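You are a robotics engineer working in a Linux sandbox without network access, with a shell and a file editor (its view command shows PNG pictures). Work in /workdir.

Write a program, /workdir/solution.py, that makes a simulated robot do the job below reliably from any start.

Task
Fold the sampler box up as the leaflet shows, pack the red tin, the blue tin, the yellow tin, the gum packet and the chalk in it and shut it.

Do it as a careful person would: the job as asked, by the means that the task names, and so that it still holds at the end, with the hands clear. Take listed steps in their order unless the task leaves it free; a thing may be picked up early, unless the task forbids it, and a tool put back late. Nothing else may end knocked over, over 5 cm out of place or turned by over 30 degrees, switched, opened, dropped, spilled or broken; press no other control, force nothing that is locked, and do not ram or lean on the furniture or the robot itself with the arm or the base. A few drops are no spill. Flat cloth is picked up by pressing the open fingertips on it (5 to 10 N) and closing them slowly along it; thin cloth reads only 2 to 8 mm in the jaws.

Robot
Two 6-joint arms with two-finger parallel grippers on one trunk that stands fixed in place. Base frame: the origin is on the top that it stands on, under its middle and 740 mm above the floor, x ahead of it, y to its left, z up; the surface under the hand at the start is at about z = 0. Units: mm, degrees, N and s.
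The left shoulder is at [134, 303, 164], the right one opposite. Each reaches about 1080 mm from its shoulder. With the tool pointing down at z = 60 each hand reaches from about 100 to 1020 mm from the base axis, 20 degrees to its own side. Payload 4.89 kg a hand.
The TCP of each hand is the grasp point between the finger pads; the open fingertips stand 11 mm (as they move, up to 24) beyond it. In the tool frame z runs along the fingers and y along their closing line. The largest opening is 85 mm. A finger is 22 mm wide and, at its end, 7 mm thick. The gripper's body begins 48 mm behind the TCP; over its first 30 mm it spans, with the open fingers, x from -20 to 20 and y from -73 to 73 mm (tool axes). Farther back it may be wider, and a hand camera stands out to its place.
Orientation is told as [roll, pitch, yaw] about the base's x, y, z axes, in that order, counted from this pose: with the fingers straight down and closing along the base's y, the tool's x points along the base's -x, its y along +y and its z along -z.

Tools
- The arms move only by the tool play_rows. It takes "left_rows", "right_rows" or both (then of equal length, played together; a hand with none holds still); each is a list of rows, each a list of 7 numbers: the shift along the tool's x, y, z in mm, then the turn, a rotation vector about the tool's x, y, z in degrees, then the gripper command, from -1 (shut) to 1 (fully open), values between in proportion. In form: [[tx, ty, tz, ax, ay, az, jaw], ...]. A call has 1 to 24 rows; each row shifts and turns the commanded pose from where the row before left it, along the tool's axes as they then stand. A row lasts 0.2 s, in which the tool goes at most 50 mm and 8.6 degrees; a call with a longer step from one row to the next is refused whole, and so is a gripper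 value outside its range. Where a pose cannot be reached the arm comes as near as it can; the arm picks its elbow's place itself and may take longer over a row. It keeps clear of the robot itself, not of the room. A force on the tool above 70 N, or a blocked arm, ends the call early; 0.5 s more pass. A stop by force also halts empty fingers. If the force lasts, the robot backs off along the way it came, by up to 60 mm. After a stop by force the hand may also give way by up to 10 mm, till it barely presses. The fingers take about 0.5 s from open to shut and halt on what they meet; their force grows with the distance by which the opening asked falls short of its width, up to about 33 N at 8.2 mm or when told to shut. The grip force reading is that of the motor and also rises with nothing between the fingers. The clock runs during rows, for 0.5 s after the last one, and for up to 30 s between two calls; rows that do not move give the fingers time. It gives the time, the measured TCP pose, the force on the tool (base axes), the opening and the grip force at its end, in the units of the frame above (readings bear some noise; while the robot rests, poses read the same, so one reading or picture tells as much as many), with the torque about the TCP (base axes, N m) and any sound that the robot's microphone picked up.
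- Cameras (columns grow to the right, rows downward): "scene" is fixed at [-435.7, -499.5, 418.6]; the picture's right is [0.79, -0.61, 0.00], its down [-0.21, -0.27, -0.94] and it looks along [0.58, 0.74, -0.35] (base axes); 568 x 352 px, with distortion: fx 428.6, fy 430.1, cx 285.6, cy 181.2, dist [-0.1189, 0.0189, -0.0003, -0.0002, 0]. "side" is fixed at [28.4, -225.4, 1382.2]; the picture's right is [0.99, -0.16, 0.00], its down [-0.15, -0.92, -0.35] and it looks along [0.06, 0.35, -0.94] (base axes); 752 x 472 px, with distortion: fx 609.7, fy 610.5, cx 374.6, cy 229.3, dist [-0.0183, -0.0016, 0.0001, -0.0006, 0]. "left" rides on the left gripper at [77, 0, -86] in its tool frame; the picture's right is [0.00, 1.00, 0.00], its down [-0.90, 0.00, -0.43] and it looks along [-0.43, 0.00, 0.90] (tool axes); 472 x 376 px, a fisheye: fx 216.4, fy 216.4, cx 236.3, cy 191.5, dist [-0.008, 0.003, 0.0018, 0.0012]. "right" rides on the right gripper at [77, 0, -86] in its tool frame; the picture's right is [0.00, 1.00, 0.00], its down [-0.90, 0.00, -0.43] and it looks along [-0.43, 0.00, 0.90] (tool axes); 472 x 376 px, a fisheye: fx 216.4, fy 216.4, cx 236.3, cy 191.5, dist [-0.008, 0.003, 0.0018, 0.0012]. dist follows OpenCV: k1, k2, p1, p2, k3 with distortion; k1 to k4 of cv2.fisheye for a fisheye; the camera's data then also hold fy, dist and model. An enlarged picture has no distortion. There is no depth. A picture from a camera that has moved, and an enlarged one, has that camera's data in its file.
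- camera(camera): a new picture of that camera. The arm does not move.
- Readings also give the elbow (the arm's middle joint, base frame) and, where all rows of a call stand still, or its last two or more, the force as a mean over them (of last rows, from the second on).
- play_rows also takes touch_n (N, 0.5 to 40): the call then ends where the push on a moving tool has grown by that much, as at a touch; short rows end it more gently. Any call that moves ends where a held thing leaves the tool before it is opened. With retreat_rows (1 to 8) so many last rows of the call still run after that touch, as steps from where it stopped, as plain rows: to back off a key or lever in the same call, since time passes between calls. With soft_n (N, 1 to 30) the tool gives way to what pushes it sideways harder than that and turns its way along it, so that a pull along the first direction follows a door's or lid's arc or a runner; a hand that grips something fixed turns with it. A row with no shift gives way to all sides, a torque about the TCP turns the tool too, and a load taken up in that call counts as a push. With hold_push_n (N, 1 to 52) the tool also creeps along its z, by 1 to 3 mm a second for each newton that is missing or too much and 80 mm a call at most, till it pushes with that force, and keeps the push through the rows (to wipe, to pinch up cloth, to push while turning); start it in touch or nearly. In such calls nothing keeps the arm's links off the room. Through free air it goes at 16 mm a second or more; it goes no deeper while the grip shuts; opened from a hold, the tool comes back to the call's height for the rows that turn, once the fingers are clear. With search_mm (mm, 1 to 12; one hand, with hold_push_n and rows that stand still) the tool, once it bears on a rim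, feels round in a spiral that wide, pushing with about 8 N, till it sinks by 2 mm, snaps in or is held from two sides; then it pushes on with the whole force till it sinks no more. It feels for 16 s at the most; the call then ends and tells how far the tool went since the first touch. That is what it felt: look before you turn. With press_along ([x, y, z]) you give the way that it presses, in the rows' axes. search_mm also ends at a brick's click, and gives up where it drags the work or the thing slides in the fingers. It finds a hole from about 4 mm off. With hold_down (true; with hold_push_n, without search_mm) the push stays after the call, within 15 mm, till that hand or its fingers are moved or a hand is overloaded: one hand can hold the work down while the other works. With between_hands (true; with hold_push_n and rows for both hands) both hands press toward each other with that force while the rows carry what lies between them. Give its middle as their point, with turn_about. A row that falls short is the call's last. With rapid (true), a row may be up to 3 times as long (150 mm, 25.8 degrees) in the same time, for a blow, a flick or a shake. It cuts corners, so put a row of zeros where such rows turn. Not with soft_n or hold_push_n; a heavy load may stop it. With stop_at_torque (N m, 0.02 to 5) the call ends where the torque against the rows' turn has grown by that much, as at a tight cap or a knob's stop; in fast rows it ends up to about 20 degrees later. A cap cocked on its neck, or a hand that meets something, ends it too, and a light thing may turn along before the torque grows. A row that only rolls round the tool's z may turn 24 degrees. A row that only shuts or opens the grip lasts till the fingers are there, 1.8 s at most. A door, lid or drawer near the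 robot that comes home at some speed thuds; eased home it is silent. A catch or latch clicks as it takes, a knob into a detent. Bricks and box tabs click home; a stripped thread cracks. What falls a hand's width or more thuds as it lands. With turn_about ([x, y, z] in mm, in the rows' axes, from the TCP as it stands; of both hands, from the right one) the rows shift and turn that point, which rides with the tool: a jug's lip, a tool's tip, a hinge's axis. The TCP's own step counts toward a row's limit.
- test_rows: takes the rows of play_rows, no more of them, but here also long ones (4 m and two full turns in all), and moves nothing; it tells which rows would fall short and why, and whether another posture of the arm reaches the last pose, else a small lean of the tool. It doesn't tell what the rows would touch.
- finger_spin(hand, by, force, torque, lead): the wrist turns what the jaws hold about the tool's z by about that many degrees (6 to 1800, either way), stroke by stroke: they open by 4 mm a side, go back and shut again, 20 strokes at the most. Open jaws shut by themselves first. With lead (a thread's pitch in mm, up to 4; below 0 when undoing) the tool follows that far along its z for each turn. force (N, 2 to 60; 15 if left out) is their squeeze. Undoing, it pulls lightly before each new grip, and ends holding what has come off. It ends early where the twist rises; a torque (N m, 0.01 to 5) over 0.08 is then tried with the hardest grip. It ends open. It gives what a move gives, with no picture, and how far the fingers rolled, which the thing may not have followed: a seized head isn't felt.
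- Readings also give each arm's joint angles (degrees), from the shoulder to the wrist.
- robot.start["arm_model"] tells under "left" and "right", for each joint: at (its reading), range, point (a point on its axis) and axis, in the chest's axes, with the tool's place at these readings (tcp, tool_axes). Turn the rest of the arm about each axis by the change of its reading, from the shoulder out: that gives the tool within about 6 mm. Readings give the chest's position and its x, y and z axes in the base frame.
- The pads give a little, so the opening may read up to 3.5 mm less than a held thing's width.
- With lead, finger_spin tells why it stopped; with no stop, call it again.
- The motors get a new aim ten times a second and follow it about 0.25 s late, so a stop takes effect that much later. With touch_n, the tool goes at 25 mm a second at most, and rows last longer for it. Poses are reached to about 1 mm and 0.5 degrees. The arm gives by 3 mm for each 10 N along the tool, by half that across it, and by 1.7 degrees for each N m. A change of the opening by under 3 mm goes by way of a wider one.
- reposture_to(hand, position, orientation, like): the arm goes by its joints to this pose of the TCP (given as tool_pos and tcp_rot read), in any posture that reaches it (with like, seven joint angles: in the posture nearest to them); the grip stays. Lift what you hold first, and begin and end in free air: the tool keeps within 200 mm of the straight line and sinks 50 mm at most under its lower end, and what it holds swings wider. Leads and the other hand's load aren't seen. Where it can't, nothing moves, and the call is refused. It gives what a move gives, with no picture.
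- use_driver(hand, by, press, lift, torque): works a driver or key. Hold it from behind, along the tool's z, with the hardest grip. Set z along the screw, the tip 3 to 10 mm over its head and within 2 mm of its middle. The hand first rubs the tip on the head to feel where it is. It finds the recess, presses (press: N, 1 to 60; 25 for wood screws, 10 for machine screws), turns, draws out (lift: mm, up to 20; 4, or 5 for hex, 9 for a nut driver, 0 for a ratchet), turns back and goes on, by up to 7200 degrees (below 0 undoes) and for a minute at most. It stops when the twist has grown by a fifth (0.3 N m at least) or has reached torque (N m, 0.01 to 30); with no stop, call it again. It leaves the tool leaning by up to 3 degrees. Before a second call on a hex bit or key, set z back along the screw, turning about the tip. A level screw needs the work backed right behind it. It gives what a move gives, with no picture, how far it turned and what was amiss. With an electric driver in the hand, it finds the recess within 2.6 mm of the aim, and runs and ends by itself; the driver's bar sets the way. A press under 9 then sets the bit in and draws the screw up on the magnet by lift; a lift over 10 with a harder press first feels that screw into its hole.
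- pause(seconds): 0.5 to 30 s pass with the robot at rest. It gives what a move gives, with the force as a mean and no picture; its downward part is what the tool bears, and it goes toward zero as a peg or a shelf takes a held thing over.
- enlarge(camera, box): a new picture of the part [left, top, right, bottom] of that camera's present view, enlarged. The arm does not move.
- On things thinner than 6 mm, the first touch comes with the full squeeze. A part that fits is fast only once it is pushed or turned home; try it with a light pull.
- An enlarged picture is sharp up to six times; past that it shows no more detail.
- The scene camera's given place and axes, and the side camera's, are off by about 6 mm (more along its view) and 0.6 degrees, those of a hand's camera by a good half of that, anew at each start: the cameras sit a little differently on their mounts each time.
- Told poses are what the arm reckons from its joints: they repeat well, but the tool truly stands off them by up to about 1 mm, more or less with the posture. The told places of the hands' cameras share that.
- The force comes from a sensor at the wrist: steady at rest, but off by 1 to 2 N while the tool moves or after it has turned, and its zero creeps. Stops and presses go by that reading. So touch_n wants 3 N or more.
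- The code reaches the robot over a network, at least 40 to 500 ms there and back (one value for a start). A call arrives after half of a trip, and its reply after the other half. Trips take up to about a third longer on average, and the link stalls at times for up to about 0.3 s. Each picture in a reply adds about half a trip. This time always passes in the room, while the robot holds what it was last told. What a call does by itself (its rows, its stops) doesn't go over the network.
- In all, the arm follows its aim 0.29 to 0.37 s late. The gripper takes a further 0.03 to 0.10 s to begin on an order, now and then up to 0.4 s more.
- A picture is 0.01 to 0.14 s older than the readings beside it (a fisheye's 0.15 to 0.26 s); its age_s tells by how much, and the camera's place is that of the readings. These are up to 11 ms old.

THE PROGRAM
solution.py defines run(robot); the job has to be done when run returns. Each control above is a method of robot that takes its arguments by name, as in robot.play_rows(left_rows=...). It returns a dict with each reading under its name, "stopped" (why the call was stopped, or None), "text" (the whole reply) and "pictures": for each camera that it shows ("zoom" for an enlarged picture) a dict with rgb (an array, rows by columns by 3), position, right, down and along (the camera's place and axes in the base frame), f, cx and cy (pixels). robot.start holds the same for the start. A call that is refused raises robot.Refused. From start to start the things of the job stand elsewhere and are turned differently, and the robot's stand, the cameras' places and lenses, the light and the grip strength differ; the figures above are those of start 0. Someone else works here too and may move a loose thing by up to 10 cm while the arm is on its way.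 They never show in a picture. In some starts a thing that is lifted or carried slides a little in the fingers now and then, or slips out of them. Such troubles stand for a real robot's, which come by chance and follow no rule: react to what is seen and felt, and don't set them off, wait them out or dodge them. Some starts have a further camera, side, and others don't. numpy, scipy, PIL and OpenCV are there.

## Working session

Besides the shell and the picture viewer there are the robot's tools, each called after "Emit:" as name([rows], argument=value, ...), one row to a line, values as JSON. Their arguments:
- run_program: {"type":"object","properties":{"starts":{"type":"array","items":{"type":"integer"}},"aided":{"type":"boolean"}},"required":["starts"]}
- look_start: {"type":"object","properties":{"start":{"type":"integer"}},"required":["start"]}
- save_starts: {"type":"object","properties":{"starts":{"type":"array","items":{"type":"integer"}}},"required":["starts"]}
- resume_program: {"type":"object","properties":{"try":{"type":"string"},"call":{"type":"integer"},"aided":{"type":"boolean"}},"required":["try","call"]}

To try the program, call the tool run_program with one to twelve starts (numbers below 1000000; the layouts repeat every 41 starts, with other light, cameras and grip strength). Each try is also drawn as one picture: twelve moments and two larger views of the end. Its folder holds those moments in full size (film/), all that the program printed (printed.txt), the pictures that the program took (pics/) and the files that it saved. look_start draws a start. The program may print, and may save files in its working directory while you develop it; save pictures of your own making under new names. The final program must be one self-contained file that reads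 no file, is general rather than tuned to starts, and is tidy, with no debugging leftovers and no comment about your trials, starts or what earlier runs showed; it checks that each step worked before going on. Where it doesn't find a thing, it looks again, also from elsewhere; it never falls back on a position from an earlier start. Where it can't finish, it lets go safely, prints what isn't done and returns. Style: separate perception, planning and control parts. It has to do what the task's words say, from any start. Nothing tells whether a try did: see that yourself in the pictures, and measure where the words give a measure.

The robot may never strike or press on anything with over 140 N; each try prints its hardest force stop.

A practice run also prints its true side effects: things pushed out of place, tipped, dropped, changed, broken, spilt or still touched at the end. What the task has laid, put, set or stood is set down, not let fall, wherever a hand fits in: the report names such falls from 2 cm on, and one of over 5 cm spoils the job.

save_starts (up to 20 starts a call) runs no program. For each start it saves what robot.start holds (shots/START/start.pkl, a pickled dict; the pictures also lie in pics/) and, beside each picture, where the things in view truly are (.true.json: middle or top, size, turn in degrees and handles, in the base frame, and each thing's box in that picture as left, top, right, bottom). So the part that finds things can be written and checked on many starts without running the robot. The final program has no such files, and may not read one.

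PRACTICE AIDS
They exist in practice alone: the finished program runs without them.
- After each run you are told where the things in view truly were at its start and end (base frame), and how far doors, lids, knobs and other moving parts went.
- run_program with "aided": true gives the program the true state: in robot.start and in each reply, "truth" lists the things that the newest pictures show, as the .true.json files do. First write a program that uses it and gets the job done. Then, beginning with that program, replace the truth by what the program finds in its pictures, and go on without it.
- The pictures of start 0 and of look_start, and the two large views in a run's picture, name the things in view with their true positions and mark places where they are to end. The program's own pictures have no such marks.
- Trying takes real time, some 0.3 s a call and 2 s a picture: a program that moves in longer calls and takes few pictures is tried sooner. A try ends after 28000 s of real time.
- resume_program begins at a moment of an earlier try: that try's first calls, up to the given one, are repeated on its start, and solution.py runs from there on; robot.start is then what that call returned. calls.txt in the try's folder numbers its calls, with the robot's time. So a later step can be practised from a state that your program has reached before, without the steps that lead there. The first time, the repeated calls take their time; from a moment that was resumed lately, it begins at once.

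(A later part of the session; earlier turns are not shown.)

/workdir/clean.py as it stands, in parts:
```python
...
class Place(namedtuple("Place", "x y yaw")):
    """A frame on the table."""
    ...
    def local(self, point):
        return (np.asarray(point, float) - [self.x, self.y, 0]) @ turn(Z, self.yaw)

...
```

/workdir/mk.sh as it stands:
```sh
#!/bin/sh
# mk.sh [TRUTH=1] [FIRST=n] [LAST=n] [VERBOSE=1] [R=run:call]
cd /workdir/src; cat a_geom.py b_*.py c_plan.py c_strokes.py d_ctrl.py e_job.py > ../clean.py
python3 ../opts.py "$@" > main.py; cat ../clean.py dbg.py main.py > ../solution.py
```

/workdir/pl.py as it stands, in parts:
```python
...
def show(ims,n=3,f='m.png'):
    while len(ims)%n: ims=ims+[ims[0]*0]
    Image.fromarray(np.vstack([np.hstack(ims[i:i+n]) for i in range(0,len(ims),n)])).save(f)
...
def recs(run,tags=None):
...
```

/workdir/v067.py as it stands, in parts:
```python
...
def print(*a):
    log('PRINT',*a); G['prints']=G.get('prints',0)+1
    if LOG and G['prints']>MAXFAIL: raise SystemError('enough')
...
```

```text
truly, at the end (base frame, mm): sampler box middle [106.0, 209.0, 2.0], turned 172.0 degrees; tin middle [50.0, 181.0, 12.0], turned -30.0 degrees; sampler box inside top [106.0, 207.0, 3.0], turned 172.0 degrees; tin middle [100.0, 176.0, 12.0], turned -15.0 degrees; tin middle [147.0, 169.0, 12.0], turned 1.0 degrees; gum packet middle [74.0, 239.0, 12.0], turned -8.0 degrees; chalk middle [143.0, 228.0, 12.0], turned -8.0 degrees; sampler box lid middle [105.0, 204.0, 46.0], turned to 92.1 degrees (shut 90.0, open 0.0); sampler box left lid wing middle [183.0, 195.0, 27.0], turned to 87.7 degrees (shut 90.0, open 0.0); sampler box left side middle [187.0, 197.0, 26.0], turned to 89.4 degrees (shut 90.0, open 0.0);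 sampler box left back ear middle [149.0, 123.0, 26.0], turned to 90.0 degrees (shut 90.0, open 0.0); sampler box wall top middle [117.0, 286.0, 50.0], turned to 90.6 degrees (shut 90.0, open 0.0); sampler box back wall middle [94.0, 128.0, 26.0], turned to 90.5 degrees (shut 90.0, open 0.0); sampler box left front ear middle [169.0, 279.0, 26.0], turned to 89.6 degrees (shut 90.0, open 0.0); sampler box lid flap middle [116.0, 275.0, 23.0], turned to 99.9 degrees (shut 90.0, open 0.0); sampler box inner wall middle [117.0, 283.0, 26.0], turned to 88.5 degrees (shut 90.0, open 0.0)
truly, parts that move: sampler box left front ear turns from 90 (shut) to 0 (open) degrees: -0 at the start, -15.7 to 145.6 on the way, 89.6 at the end; sampler box inner wall turns from 90 (shut) to 0 (open) degrees: 0 at the start, 0 to 109 on the way, 88.5 at the end; sampler box wall top turns from 90 (shut) to 0 (open) degrees: -0 at the start, -0 to 97.5 on the way, 90.6 at the end; sampler box right back ear turns from 90 (shut) to 0 (open) degrees: 0 at the start, -18.3 to 143.5 on the way, 87 at the end; sampler box right lid wing turns from 90 (shut) to 0 (open) degrees: 0 at the start, 0 to 97.9 on the way, 87.2 at the end; sampler box right side turns from 90 (shut) to 0 (open) degrees: 0 at the start, 0 to 142.7 on the way, 89.4 at the end; sampler box back wall turns from 90 (shut) to 0 (open) degrees: -0 at the start, -0.9 to 90.5 on the way, 90.5 at the end; sampler box lid turns from 90 (shut) to 0 (open) degrees: -0 at the start, -1.5 to 92.1 on the way, 92.1 at the end

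start 185: the program ran to its end; ended at 1371 s after 752 calls; force stops 0; side effects: none; picture: runs/067_start185/film.png
truly, at the start (base frame, mm): sampler box middle [140.0, 183.0, 2.0], turned 147.0 degrees; tin middle [384.0, 97.0, 18.0], turned 84.0 degrees; sampler box inside top [139.0, 182.0, 3.0], turned 147.0 degrees; tin middle [373.0, 166.0, 18.0], turned 99.0 degrees; tin middle [363.0, 235.0, 18.0], turned 114.0 degrees; gum packet middle [351.0, 311.0, 18.0], turned 99.0 degrees; chalk middle [338.0, 393.0, 18.0], turned 99.0 degrees; leaflet middle [573.0, 229.0, 133.0], turned -92.0 degrees; order board middle [361.0, 245.0, 7.0], turned 99.0 degrees; sampler box left front ear middle [287.0, 215.0, 2.0], turned to -0.0 degrees (shut 90.0, open 0.0); sampler box left side middle [228.0, 125.0, 2.0], turned to -0.0 degrees (shut 90.0, open 0.0); painting t-shirt middle [138.0, 674.0, 38.0], its own corners (two of the hem, then the upper outer ends) [[130.0, 754.0, 6.0], [141.0, 682.0, 5.0], [40.0, 625.0, 5.0], [214.0, 729.0, 5.0]], the middle of its top edge [114.0, 586.0, 12.0], 20% lying open; basket middle [129.0, 678.0, 35.0], turned 180.0 degrees; sampler box left back ear middle [170.0, 38.0, 2.0], turned to 0.0 degrees (shut 90.0, open 0.0)
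truly, at the end (base frame, mm): sampler box middle [106.0, 212.0, 2.0], turned 172.0 degrees; tin middle [149.0, 174.0, 12.0], turned 166.0 degrees; sampler box inside top [106.0, 211.0, 3.0], turned 172.0 degrees; tin middle [102.0, 180.0, 12.0], turned -179.0 degrees; tin middle [52.0, 188.0, 12.0], turned -163.0 degrees; gum packet middle [143.0, 235.0, 12.0], turned 172.0 degrees; chalk middle [75.0, 243.0, 12.0], turned 172.0 degrees; sampler box lid middle [105.0, 208.0, 46.0], turned to 92.0 degrees (shut 90.0, open 0.0); sampler box left lid wing middle [183.0, 200.0, 28.0], turned to 87.7 degrees (shut 90.0, open 0.0); sampler box left side middle [187.0, 202.0, 26.0], turned to 89.4 degrees (shut 90.0, open 0.0); sampler box left back ear middle [150.0, 128.0, 26.0], turned to 90.0 degrees (shut 90.0, open 0.0); sampler box wall top middle [116.0, 290.0, 50.0], turned to 90.2 degrees (shut 90.0, open 0.0); sampler box back wall middle [95.0, 132.0, 26.0], turned to 90.5 degrees (shut 90.0, open 0.0); sampler box left front ear middle [169.0, 283.0, 26.0], turned to 89.6 degrees (shut 90.0, open 0.0); sampler box lid flap middle [115.0, 280.0, 24.0], turned to 98.7 degrees (shut 90.0, open 0.0); sampler box inner wall middle [116.0, 287.0, 26.0], turned to 89.0 degrees (shut 90.0, open 0.0)
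truly, parts that move: sampler box left front ear turns from 90 (shut) to 0 (open) degrees: -0 at the start, -14.9 to 146 on the way, 89.6 at the end; sampler box left side turns from 90 (shut) to 0 (open) degrees: -0 at the start, -0 to 141.7 on the way, 89.4 at the end; sampler box left back ear turns from 90 (shut) to 0 (open) degrees: 0 at the start, -14.9 to 144.6 on the way, 90 at the end; sampler box right back ear turns from 90 (shut) to 0 (open) degrees: 0 at the start, -18.1 to 146 on the way, 87 at the end; sampler box back wall turns from 90 (shut) to 0 (open) degrees: -0 at the start, -1.3 to 90.5 on the way, 90.5 at the end; sampler box right lid wing turns from 90 (shut) to 0 (open) degrees: 0 at the start, 0 to 95.3 on the way, 87.2 at the end; sampler box lid turns from 90 (shut) to 0 (open) degrees: -0 at the start, -1.6 to 92 on the way, 92 at the end; sampler box right side turns from 90 (shut) to 0 (open) degrees: 0 at the start, 0 to 142.7 on the way, 89.4 at the end

start 187: the program ran to its end; ended at 1341 s after 732 calls; force stops 0; side effects: none; picture: runs/067_start187/film.png
truly, at the start (base frame, mm): sampler box middle [88.0, 206.0, 2.0], turned 174.0 degrees; tin middle [262.0, 375.0, 18.0], turned -99.0 degrees; sampler box inside top [88.0, 205.0, 3.0], turned 174.0 degrees; tin middle [269.0, 306.0, 18.0], turned -84.0 degrees; tin middle [276.0, 236.0, 18.0], turned -69.0 degrees; gum packet middle [283.0, 159.0, 18.0], turned -84.0 degrees; chalk middle [291.0, 77.0, 18.0], turned -84.0 degrees; leaflet middle [503.0, 232.0, 133.0], turned -93.0 degrees; order board middle [277.0, 226.0, 7.0], turned -84.0 degrees; sampler box left back ear middle [183.0, 91.0, 2.0], turned to 0.0 degrees (shut 90.0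, open 0.0); sampler box left lid wing middle [163.0, -11.0, 2.0], turned to 0.0 degrees (shut 90.0, open 0.0); sampler box left side middle [193.0, 196.0, 2.0], turned to 0.0 degrees (shut 90.0, open 0.0); tube socket middle [359.0, -230.0, 21.0], turned -90.0 degrees; yoke middle [284.0, -222.0, 16.0], turned -90.0 degrees; empty paint tube middle [189.0, -198.0, 45.0], turned -90.0 degrees; sampler box left front ear middle [204.0, 303.0, 2.0], turned to -0.0 degrees (shut 90.0, open 0.0)
truly, at the end (base frame, mm): sampler box middle [106.0, 209.0, 2.0], turned 172.0 degrees; tin middle [49.0, 182.0, 12.0], turned -17.0 degrees; sampler box inside top [106.0, 208.0, 3.0], turned 172.0 degrees; tin middle [97.0, 174.0, 12.0], turned -2.0 degrees; tin middle [146.0, 166.0, 12.0], turned 13.0 degrees; gum packet middle [72.0, 236.0, 12.0], turned -8.0 degrees; chalk middle [143.0, 227.0, 12.0], turned -8.0 degrees; sampler box lid middle [105.0, 205.0, 47.0], turned to 91.7 degrees (shut 90.0, open 0.0); sampler box left lid wing middle [182.0, 196.0, 28.0], turned to 87.7 degrees (shut 90.0, open 0.0); sampler box left side middle [187.0, 198.0, 26.0], turned to 89.4 degrees (shut 90.0, open 0.0); sampler box left back ear middle [149.0, 124.0, 26.0], turned to 90.0 degrees (shut 90.0, open 0.0); sampler box wall top middle [117.0, 287.0, 50.0], turned to 91.1 degrees (shut 90.0, open 0.0); sampler box back wall middle [94.0, 129.0, 26.0], turned to 90.5 degrees (shut 90.0, open 0.0); sampler box left front ear middle [169.0, 280.0, 26.0], turned to 89.6 degrees (shut 90.0, open 0.0); sampler box lid flap middle [115.0, 277.0, 25.0], turned to 99.1 degrees (shut 90.0, open 0.0); sampler box inner wall middle [116.0, 283.0, 26.0], turned to 88.0 degrees (shut 90.0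, open 0.0)
truly, parts that move: sampler box left back ear turns from 90 (shut) to 0 (open) degrees: 0 at the start, -11.2 to 143.7 on the way, 90 at the end; sampler box left lid wing turns from 90 (shut) to 0 (open) degrees: 0 at the start, 0 to 97.3 on the way, 87.7 at the end; sampler box left side turns from 90 (shut) to 0 (open) degrees: 0 at the start, 0 to 139.9 on the way, 89.4 at the end; sampler box left front ear turns from 90 (shut) to 0 (open) degrees: -0 at the start, -11.2 to 146.3 on the way, 89.6 at the end; sampler box right side turns from 90 (shut) to 0 (open) degrees: 0 at the start, -0.1 to 141.5 on the way, 89.5 at the end; sampler box right back ear turns from 90 (shut) to 0 (open) degrees: 0 at the start, -14.4 to 144.1 on the way, 90 at the end; sampler box right front ear turns from 90 (shut) to 0 (open) degrees: -0 at the start, -14.4 to 143.5 on the way, 89.6 at the end; sampler box back wall turns from 90 (shut) to 0 (open) degrees: -0 at the start, -1.3 to 90.5 on the way, 90.5 at the end

start 191: the program ran to its end; ended at 1567 s after 751 calls; force stops 0; side effects: none; picture: runs/067_start191/film.png
truly, at the start (base frame, mm): sampler box middle [93.0, 216.0, 2.0], turned 166.0 degrees; tin middle [301.0, 408.0, 18.0], turned -100.0 degrees; sampler box inside top [93.0, 214.0, 3.0], turned 166.0 degrees; tin middle [306.0, 338.0, 18.0], turned -85.0 degrees; tin middle [312.0, 268.0, 18.0], turned -70.0 degrees; gum packet middle [318.0, 192.0, 18.0], turned -85.0 degrees; chalk middle [324.0, 109.0, 18.0], turned -85.0 degrees; painting t-shirt middle [88.0, 674.0, 38.0], its own corners (two of the hem, then the upper outer ends) [[80.0, 754.0, 6.0], [91.0, 682.0, 5.0], [-10.0, 625.0, 5.0], [164.0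, 729.0, 5.0]], the middle of its top edge [64.0, 586.0, 12.0], 20% lying open; leaflet middle [509.0, 213.0, 133.0], turned -93.0 degrees; basket middle [79.0, 678.0, 35.0], turned 180.0 degrees; sampler box left back ear middle [171.0, 89.0, 2.0], turned to 0.0 degrees (shut 90.0, open 0.0); tube socket middle [359.0, -230.0, 21.0], turned -90.0 degrees; order board middle [312.0, 258.0, 7.0], turned -85.0 degrees; yoke middle [284.0, -222.0, 16.0], turned -90.0 degrees; sampler box left lid wing middle [137.0, -10.0, 2.0], turned to 0.0 degrees (shut 90.0, open 0.0); empty paint tube middle [189.0, -198.0, 45.0], turned -90.0 degrees
truly, at the end (base frame, mm): sampler box middle [104.0, 210.0, 2.0], turned 172.0 degrees; sampler box inside top [104.0, 208.0, 3.0], turned 172.0 degrees; tin middle [98.0, 179.0, 12.0], turned -4.0 degrees; tin middle [145.0, 170.0, 12.0], turned 11.0 degrees; gum packet middle [73.0, 241.0, 12.0], turned -8.0 degrees; chalk middle [142.0, 230.0, 12.0], turned -9.0 degrees; sampler box lid middle [104.0, 206.0, 46.0], turned to 91.9 degrees (shut 90.0, open 0.0); sampler box left lid wing middle [181.0, 196.0, 28.0], turned to 87.7 degrees (shut 90.0, open 0.0); sampler box left side middle [185.0, 198.0, 26.0], turned to 89.4 degrees (shut 90.0, open 0.0); sampler box left back ear middle [147.0, 125.0, 26.0], turned to 90.0 degrees (shut 90.0, open 0.0); sampler box wall top middle [116.0, 288.0, 50.0], turned to 90.8 degrees (shut 90.0, open 0.0); sampler box back wall middle [92.0, 130.0, 26.0], turned to 90.5 degrees (shut 90.0, open 0.0); sampler box left front ear middle [168.0, 280.0, 26.0], turned to 89.6 degrees (shut 90.0, open 0.0); sampler box lid flap middle [114.0, 278.0, 24.0], turned to 97.9 degrees (shut 90.0,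 open 0.0); sampler box inner wall middle [115.0, 284.0, 26.0], turned to 88.4 degrees (shut 90.0, open 0.0); sampler box front wall middle [116.0, 291.0, 26.0], turned to 89.4 degrees (shut 90.0, open 0.0)
truly, parts that move: sampler box left back ear turns from 90 (shut) to 0 (open) degrees: 0 at the start, -12.3 to 143.4 on the way, 90 at the end; sampler box left lid wing turns from 90 (shut) to 0 (open) degrees: 0 at the start, 0 to 96.5 on the way, 87.7 at the end; sampler box back wall turns from 90 (shut) to 0 (open) degrees: -0 at the start, -1 to 90.5 on the way, 90.5 at the end; sampler box left side turns from 90 (shut) to 0 (open) degrees: 0 at the start, 0 to 140.5 on the way, 89.4 at the end; sampler box lid turns from 90 (shut) to 0 (open) degrees: 0 at the start, -1.6 to 91.9 on the way, 91.9 at the end; sampler box right back ear turns from 90 (shut) to 0 (open) degrees: 0 at the start, -17.3 to 144.9 on the way, 87 at the end; sampler box right side turns from 90 (shut) to 0 (open) degrees: 0 at the start, 0 to 142.4 on the way, 89.5 at the end; sampler box right lid wing turns from 90 (shut) to 0 (open) degrees: 0 at the start, 0 to 95.3 on the way, 87.3 at the end

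start 193: the program ran to its end; ended at 1307 s after 760 calls; force stops 0; side effects: none; picture: runs/067_start193/film.png
truly, at the start (base frame, mm): sampler box middle [119.0, 235.0, 2.0], turned 162.0 degrees; tin middle [343.0, 422.0, 18.0], turned -110.0 degrees; sampler box inside top [118.0, 234.0, 3.0], turned 162.0 degrees; tin middle [337.0, 352.0, 18.0], turned -95.0 degrees; tin middle [331.0, 282.0, 18.0], turned -80.0 degrees; gum packet middle [324.0, 206.0, 18.0], turned -95.0 degrees; chalk middle [317.0, 123.0, 18.0], turned -95.0 degrees; leaflet middle [561.0, 248.0, 133.0], turned -101.0 degrees; tube socket middle [409.0, -180.0, 21.0], turned -90.0 degrees; yoke middle [334.0, -172.0, 16.0], turned -90.0 degrees; order board middle [330.0, 272.0, 7.0], turned -95.0 degrees; empty paint tube middle [239.0, -148.0, 45.0], turned -90.0 degrees; sampler box left back ear middle [186.0, 102.0, 2.0], turned to 0.0 degrees (shut 90.0, open 0.0); sampler box left side middle [219.0, 202.0, 2.0], turned to 0.0 degrees (shut 90.0, open 0.0); brass nozzle middle [239.0, -208.0, 29.0], turned -90.0 degrees; sampler box left front ear middle [253.0, 304.0, 2.0], turned to -0.0 degrees (shut 90.0, open 0.0)
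truly, at the end (base frame, mm): sampler box middle [104.0, 211.0, 2.0], turned 171.0 degrees; tin middle [51.0, 187.0, 12.0], turned -29.0 degrees; sampler box inside top [104.0, 210.0, 3.0], turned 171.0 degrees; tin middle [97.0, 180.0, 12.0], turned -14.0 degrees; tin middle [144.0, 173.0, 12.0], turned -2.0 degrees; gum packet middle [73.0, 243.0, 12.0], turned -10.0 degrees; chalk middle [144.0, 233.0, 12.0], turned -9.0 degrees; sampler box lid middle [103.0, 207.0, 46.0], turned to 91.8 degrees (shut 90.0, open 0.0); sampler box left lid wing middle [180.0, 197.0, 28.0], turned to 87.7 degrees (shut 90.0, open 0.0); sampler box left side middle [185.0, 199.0, 26.0], turned to 89.4 degrees (shut 90.0, open 0.0); sampler box left back ear middle [146.0, 126.0, 26.0], turned to 90.0 degrees (shut 90.0, open 0.0); sampler box wall top middle [116.0, 289.0, 50.0], turned to 90.0 degrees (shut 90.0, open 0.0); sampler box back wall middle [91.0, 131.0, 26.0], turned to 90.5 degrees (shut 90.0, open 0.0); sampler box left front ear middle [168.0, 281.0, 26.0], turned to 89.6 degrees (shut 90.0, open 0.0); sampler box lid flap middle [114.0, 279.0, 24.0], turned to 98.4 degrees (shut 90.0, open 0.0); sampler box inner wall middle [115.0, 285.0, 26.0], turned to 89.1 degrees (shut 90.0, open 0.0)
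truly, parts that move: sampler box left back ear turns from 90 (shut) to 0 (open) degrees: 0 at the start, -13.1 to 144.1 on the way, 90 at the end; sampler box left side turns from 90 (shut) to 0 (open) degrees: 0 at the start, 0 to 140.8 on the way, 89.4 at the end; sampler box left front ear turns from 90 (shut) to 0 (open) degrees: -0 at the start, -13.1 to 146.4 on the way, 89.6 at the end; sampler box right back ear turns from 90 (shut) to 0 (open) degrees: 0 at the start, -14.7 to 145.1 on the way, 90 at the end; sampler box right side turns from 90 (shut) to 0 (open) degrees: 0 at the start, 0 to 141.6 on the way, 89.4 at the end; sampler box right lid wing turns from 90 (shut) to 0 (open) degrees: 0 at the start, 0 to 95.1 on the way, 87.7 at the end; sampler box back wall turns from 90 (shut) to 0 (open) degrees: -0 at the start, -1.6 to 90.5 on the way, 90.5 at the end; sampler box lid turns from 90 (shut) to 0 (open) degrees: 0 at the start, -1.2 to 91.8 on the way, 91.8 at the end

start 195: the program ran to its end; ended at 1337 s after 792 calls; force stops 0; side effects: none; picture: runs/067_start195/film.png
truly, at the start (base frame, mm): sampler box middle [55.0, 252.0, 2.0], turned -176.0 degrees; tin middle [272.0, 416.0, 18.0], turned -103.0 degrees; sampler box inside top [55.0, 250.0, 3.0], turned -176.0 degrees; tin middle [274.0, 346.0, 18.0], turned -88.0 degrees; tin middle [276.0, 276.0, 18.0], turned -73.0 degrees; gum packet middle [279.0, 199.0, 18.0], turned -88.0 degrees; chalk middle [281.0, 116.0, 18.0], turned -88.0 degrees; leaflet middle [482.0, 200.0, 133.0], turned -86.0 degrees; order board middle [277.0, 266.0, 7.0], turned -88.0 degrees; sampler box left front ear middle [153.0, 367.0, 2.0], turned to -0.0 degrees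 (shut 90.0, open 0.0); tube socket middle [359.0, -230.0, 21.0], turned -90.0 degrees; sampler box left side middle [160.0, 260.0, 2.0], turned to 0.0 degrees (shut 90.0, open 0.0); yoke middle [284.0, -222.0, 16.0], turned -90.0 degrees; sampler box left lid wing middle [165.0, 50.0, 2.0], turned to 0.0 degrees (shut 90.0, open 0.0); empty paint tube middle [189.0, -198.0, 45.0], turned -90.0 degrees; sampler box inner wall middle [44.0, 412.0, 2.0], turned to 0.0 degrees (shut 90.0, open 0.0)
truly, at the end (base frame, mm): sampler box middle [102.0, 210.0, 2.0], turned 171.0 degrees; sampler box inside top [102.0, 208.0, 3.0], turned 171.0 degrees; tin middle [96.0, 179.0, 12.0], turned -7.0 degrees; tin middle [143.0, 170.0, 12.0], turned 8.0 degrees; gum packet middle [71.0, 240.0, 12.0], turned -9.0 degrees; chalk middle [140.0, 229.0, 12.0], turned -9.0 degrees; sampler box lid middle [102.0, 206.0, 46.0], turned to 91.9 degrees (shut 90.0, open 0.0); sampler box left lid wing middle [179.0, 195.0, 28.0], turned to 87.7 degrees (shut 90.0, open 0.0); sampler box left side middle [183.0, 197.0, 26.0], turned to 89.4 degrees (shut 90.0, open 0.0); sampler box left back ear middle [143.0, 124.0, 26.0], turned to 90.0 degrees (shut 90.0, open 0.0); sampler box wall top middle [115.0, 288.0, 50.0], turned to 90.9 degrees (shut 90.0, open 0.0); sampler box back wall middle [89.0, 130.0, 26.0], turned to 90.5 degrees (shut 90.0, open 0.0); sampler box left front ear middle [167.0, 279.0, 26.0], turned to 89.6 degrees (shut 90.0, open 0.0); sampler box lid flap middle [113.0, 277.0, 24.0], turned to 98.7 degrees (shut 90.0, open 0.0); sampler box inner wall middle [115.0, 284.0, 26.0], turned to 88.2 degrees (shut 90.0, open 0.0); sampler box front wall middle [116.0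, 291.0, 26.0], turned to 89.4 degrees (shut 90.0, open 0.0)
truly, parts that move: sampler box left front ear turns from 90 (shut) to 0 (open) degrees: -0 at the start, -10 to 145.1 on the way, 89.6 at the end; sampler box left side turns from 90 (shut) to 0 (open) degrees: 0 at the start, 0 to 139.3 on the way, 89.4 at the end; sampler box left lid wing turns from 90 (shut) to 0 (open) degrees: 0 at the start, 0 to 98.5 on the way, 87.7 at the end; sampler box inner wall turns from 90 (shut) to 0 (open) degrees: 0 at the start, 0 to 106.6 on the way, 88.2 at the end; sampler box right side turns from 90 (shut) to 0 (open) degrees: 0 at the start, 0 to 142.3 on the way, 89.4 at the end; sampler box right back ear turns from 90 (shut) to 0 (open) degrees: 0 at the start, -17.1 to 145.3 on the way, 90 at the end; sampler box right front ear turns from 90 (shut) to 0 (open) degrees: -0 at the start, -17.1 to 145.5 on the way, 89.6 at the end; sampler box back wall turns from 90 (shut) to 0 (open) degrees: -0 at the start, -1.2 to 90.5 on the way, 90.5 at the end
```

```bash
cd /workdir; for d in runs/067_*; do echo "$d: $(grep -h 'PRINT\|GLANCE\|LOST\|SHORT\|ease\|thing \|press \|!!' $d/log.txt | grep -v 'None click' | cut -c1-90 | tr '\n' ';')"; done
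```

```text
runs/067_start165: 396 STEP crease the lid t=788;758 PRINT The box is folded, packed and shut.;
runs/067_start167: 42   thing blue tin [336.2  -0.6   9. ]  err [-1.8  5.4  0.   0. ];354    ease 14.8;386 STEP crease the lid t=681;762 PRINT The box is folded, packed and shut.;
runs/067_start170: 411 STEP crease the lid t=693;779 PRINT The box is folded, packed and shut.;
runs/067_start177: 379 STEP crease the lid t=802;740 PRINT The box is folded, packed and shut.;
runs/067_start178: 400 STEP crease the lid t=707;762 PRINT The box is folded, packed and shut.;
runs/067_start182: 355    ease 16.0;388 STEP crease the lid t=653;759 PRINT The box is folded, packed and shut.;
runs/067_start184: 379 STEP crease the lid t=708;747 PRINT The box is folded, packed and shut.;
runs/067_start185: 125   GLANCE says moved 1;125 PRINT Trying again: the box has been moved;392 STEP crease the lid t=715;752 PRINT The box is folded, packed and shut.;
runs/067_start187: 337    ease 13.1;370 STEP crease the lid t=688;732 PRINT The box is folded, packed and shut.;
runs/067_start191: 383 STEP crease the lid t=805;751 PRINT The box is folded, packed and shut.;
runs/067_start193: 394 STEP crease the lid t=679;760 PRINT The box is folded, packed and shut.;
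runs/067_start195: 405 STEP crease the lid t=689;652 PRINT Trying again: the gum packet is not in the jaws;792 PRINT The box is folded, packed and shut.;
```

```bash
cd /workdir; export OMP_NUM_THREADS=1; cat > t.py <<'E'
exec(open('pl.py').read())
ims=[]
for st in (165,191,195):
    R=list(recs((67,st),['thing'])); last={r['name']:r for r in R if r['item']}
    print(st,{k[:4]:Place(*r['place']).local(r['item'][0]).round().tolist() for k,r in last.items()})
    ims.append(np.uint8(R[-1]['V']()[0].rgb.clip(0,255))[:260,70:400])
show(ims)
E
python3 t.py; ./mk.sh; cp clean.py solution.py; cp clean.py v068.py; grep -n -i 'truth\|open(\|pickle\|debug\|start [0-9]' solution.py
```

```text
165 {'red ': [48.0, -32.0, 3.0], 'blue': [-2.0, -32.0, 3.0], 'yell': [-50.0, -32.0, 3.0], 'gum ': [36.0, 25.0, 3.0], 'chal': [-35.0, 26.0, 3.0]}
191 {'red ': [-51.0, -34.0, 3.0], 'blue': [-1.0, -32.0, 3.0], 'yell': [47.0, -33.0, 3.0], 'gum ': [-36.0, 25.0, 3.0], 'chal': [34.0, 25.0, 3.0]}
195 {'red ': [-49.0, -31.0, 3.0], 'blue': [-0.0, -30.0, 3.0], 'yell': [47.0, -31.0, 3.0], 'gum ': [-35.0, 25.0, 3.0], 'chal': [35.0, 25.0, 3.0]}
```

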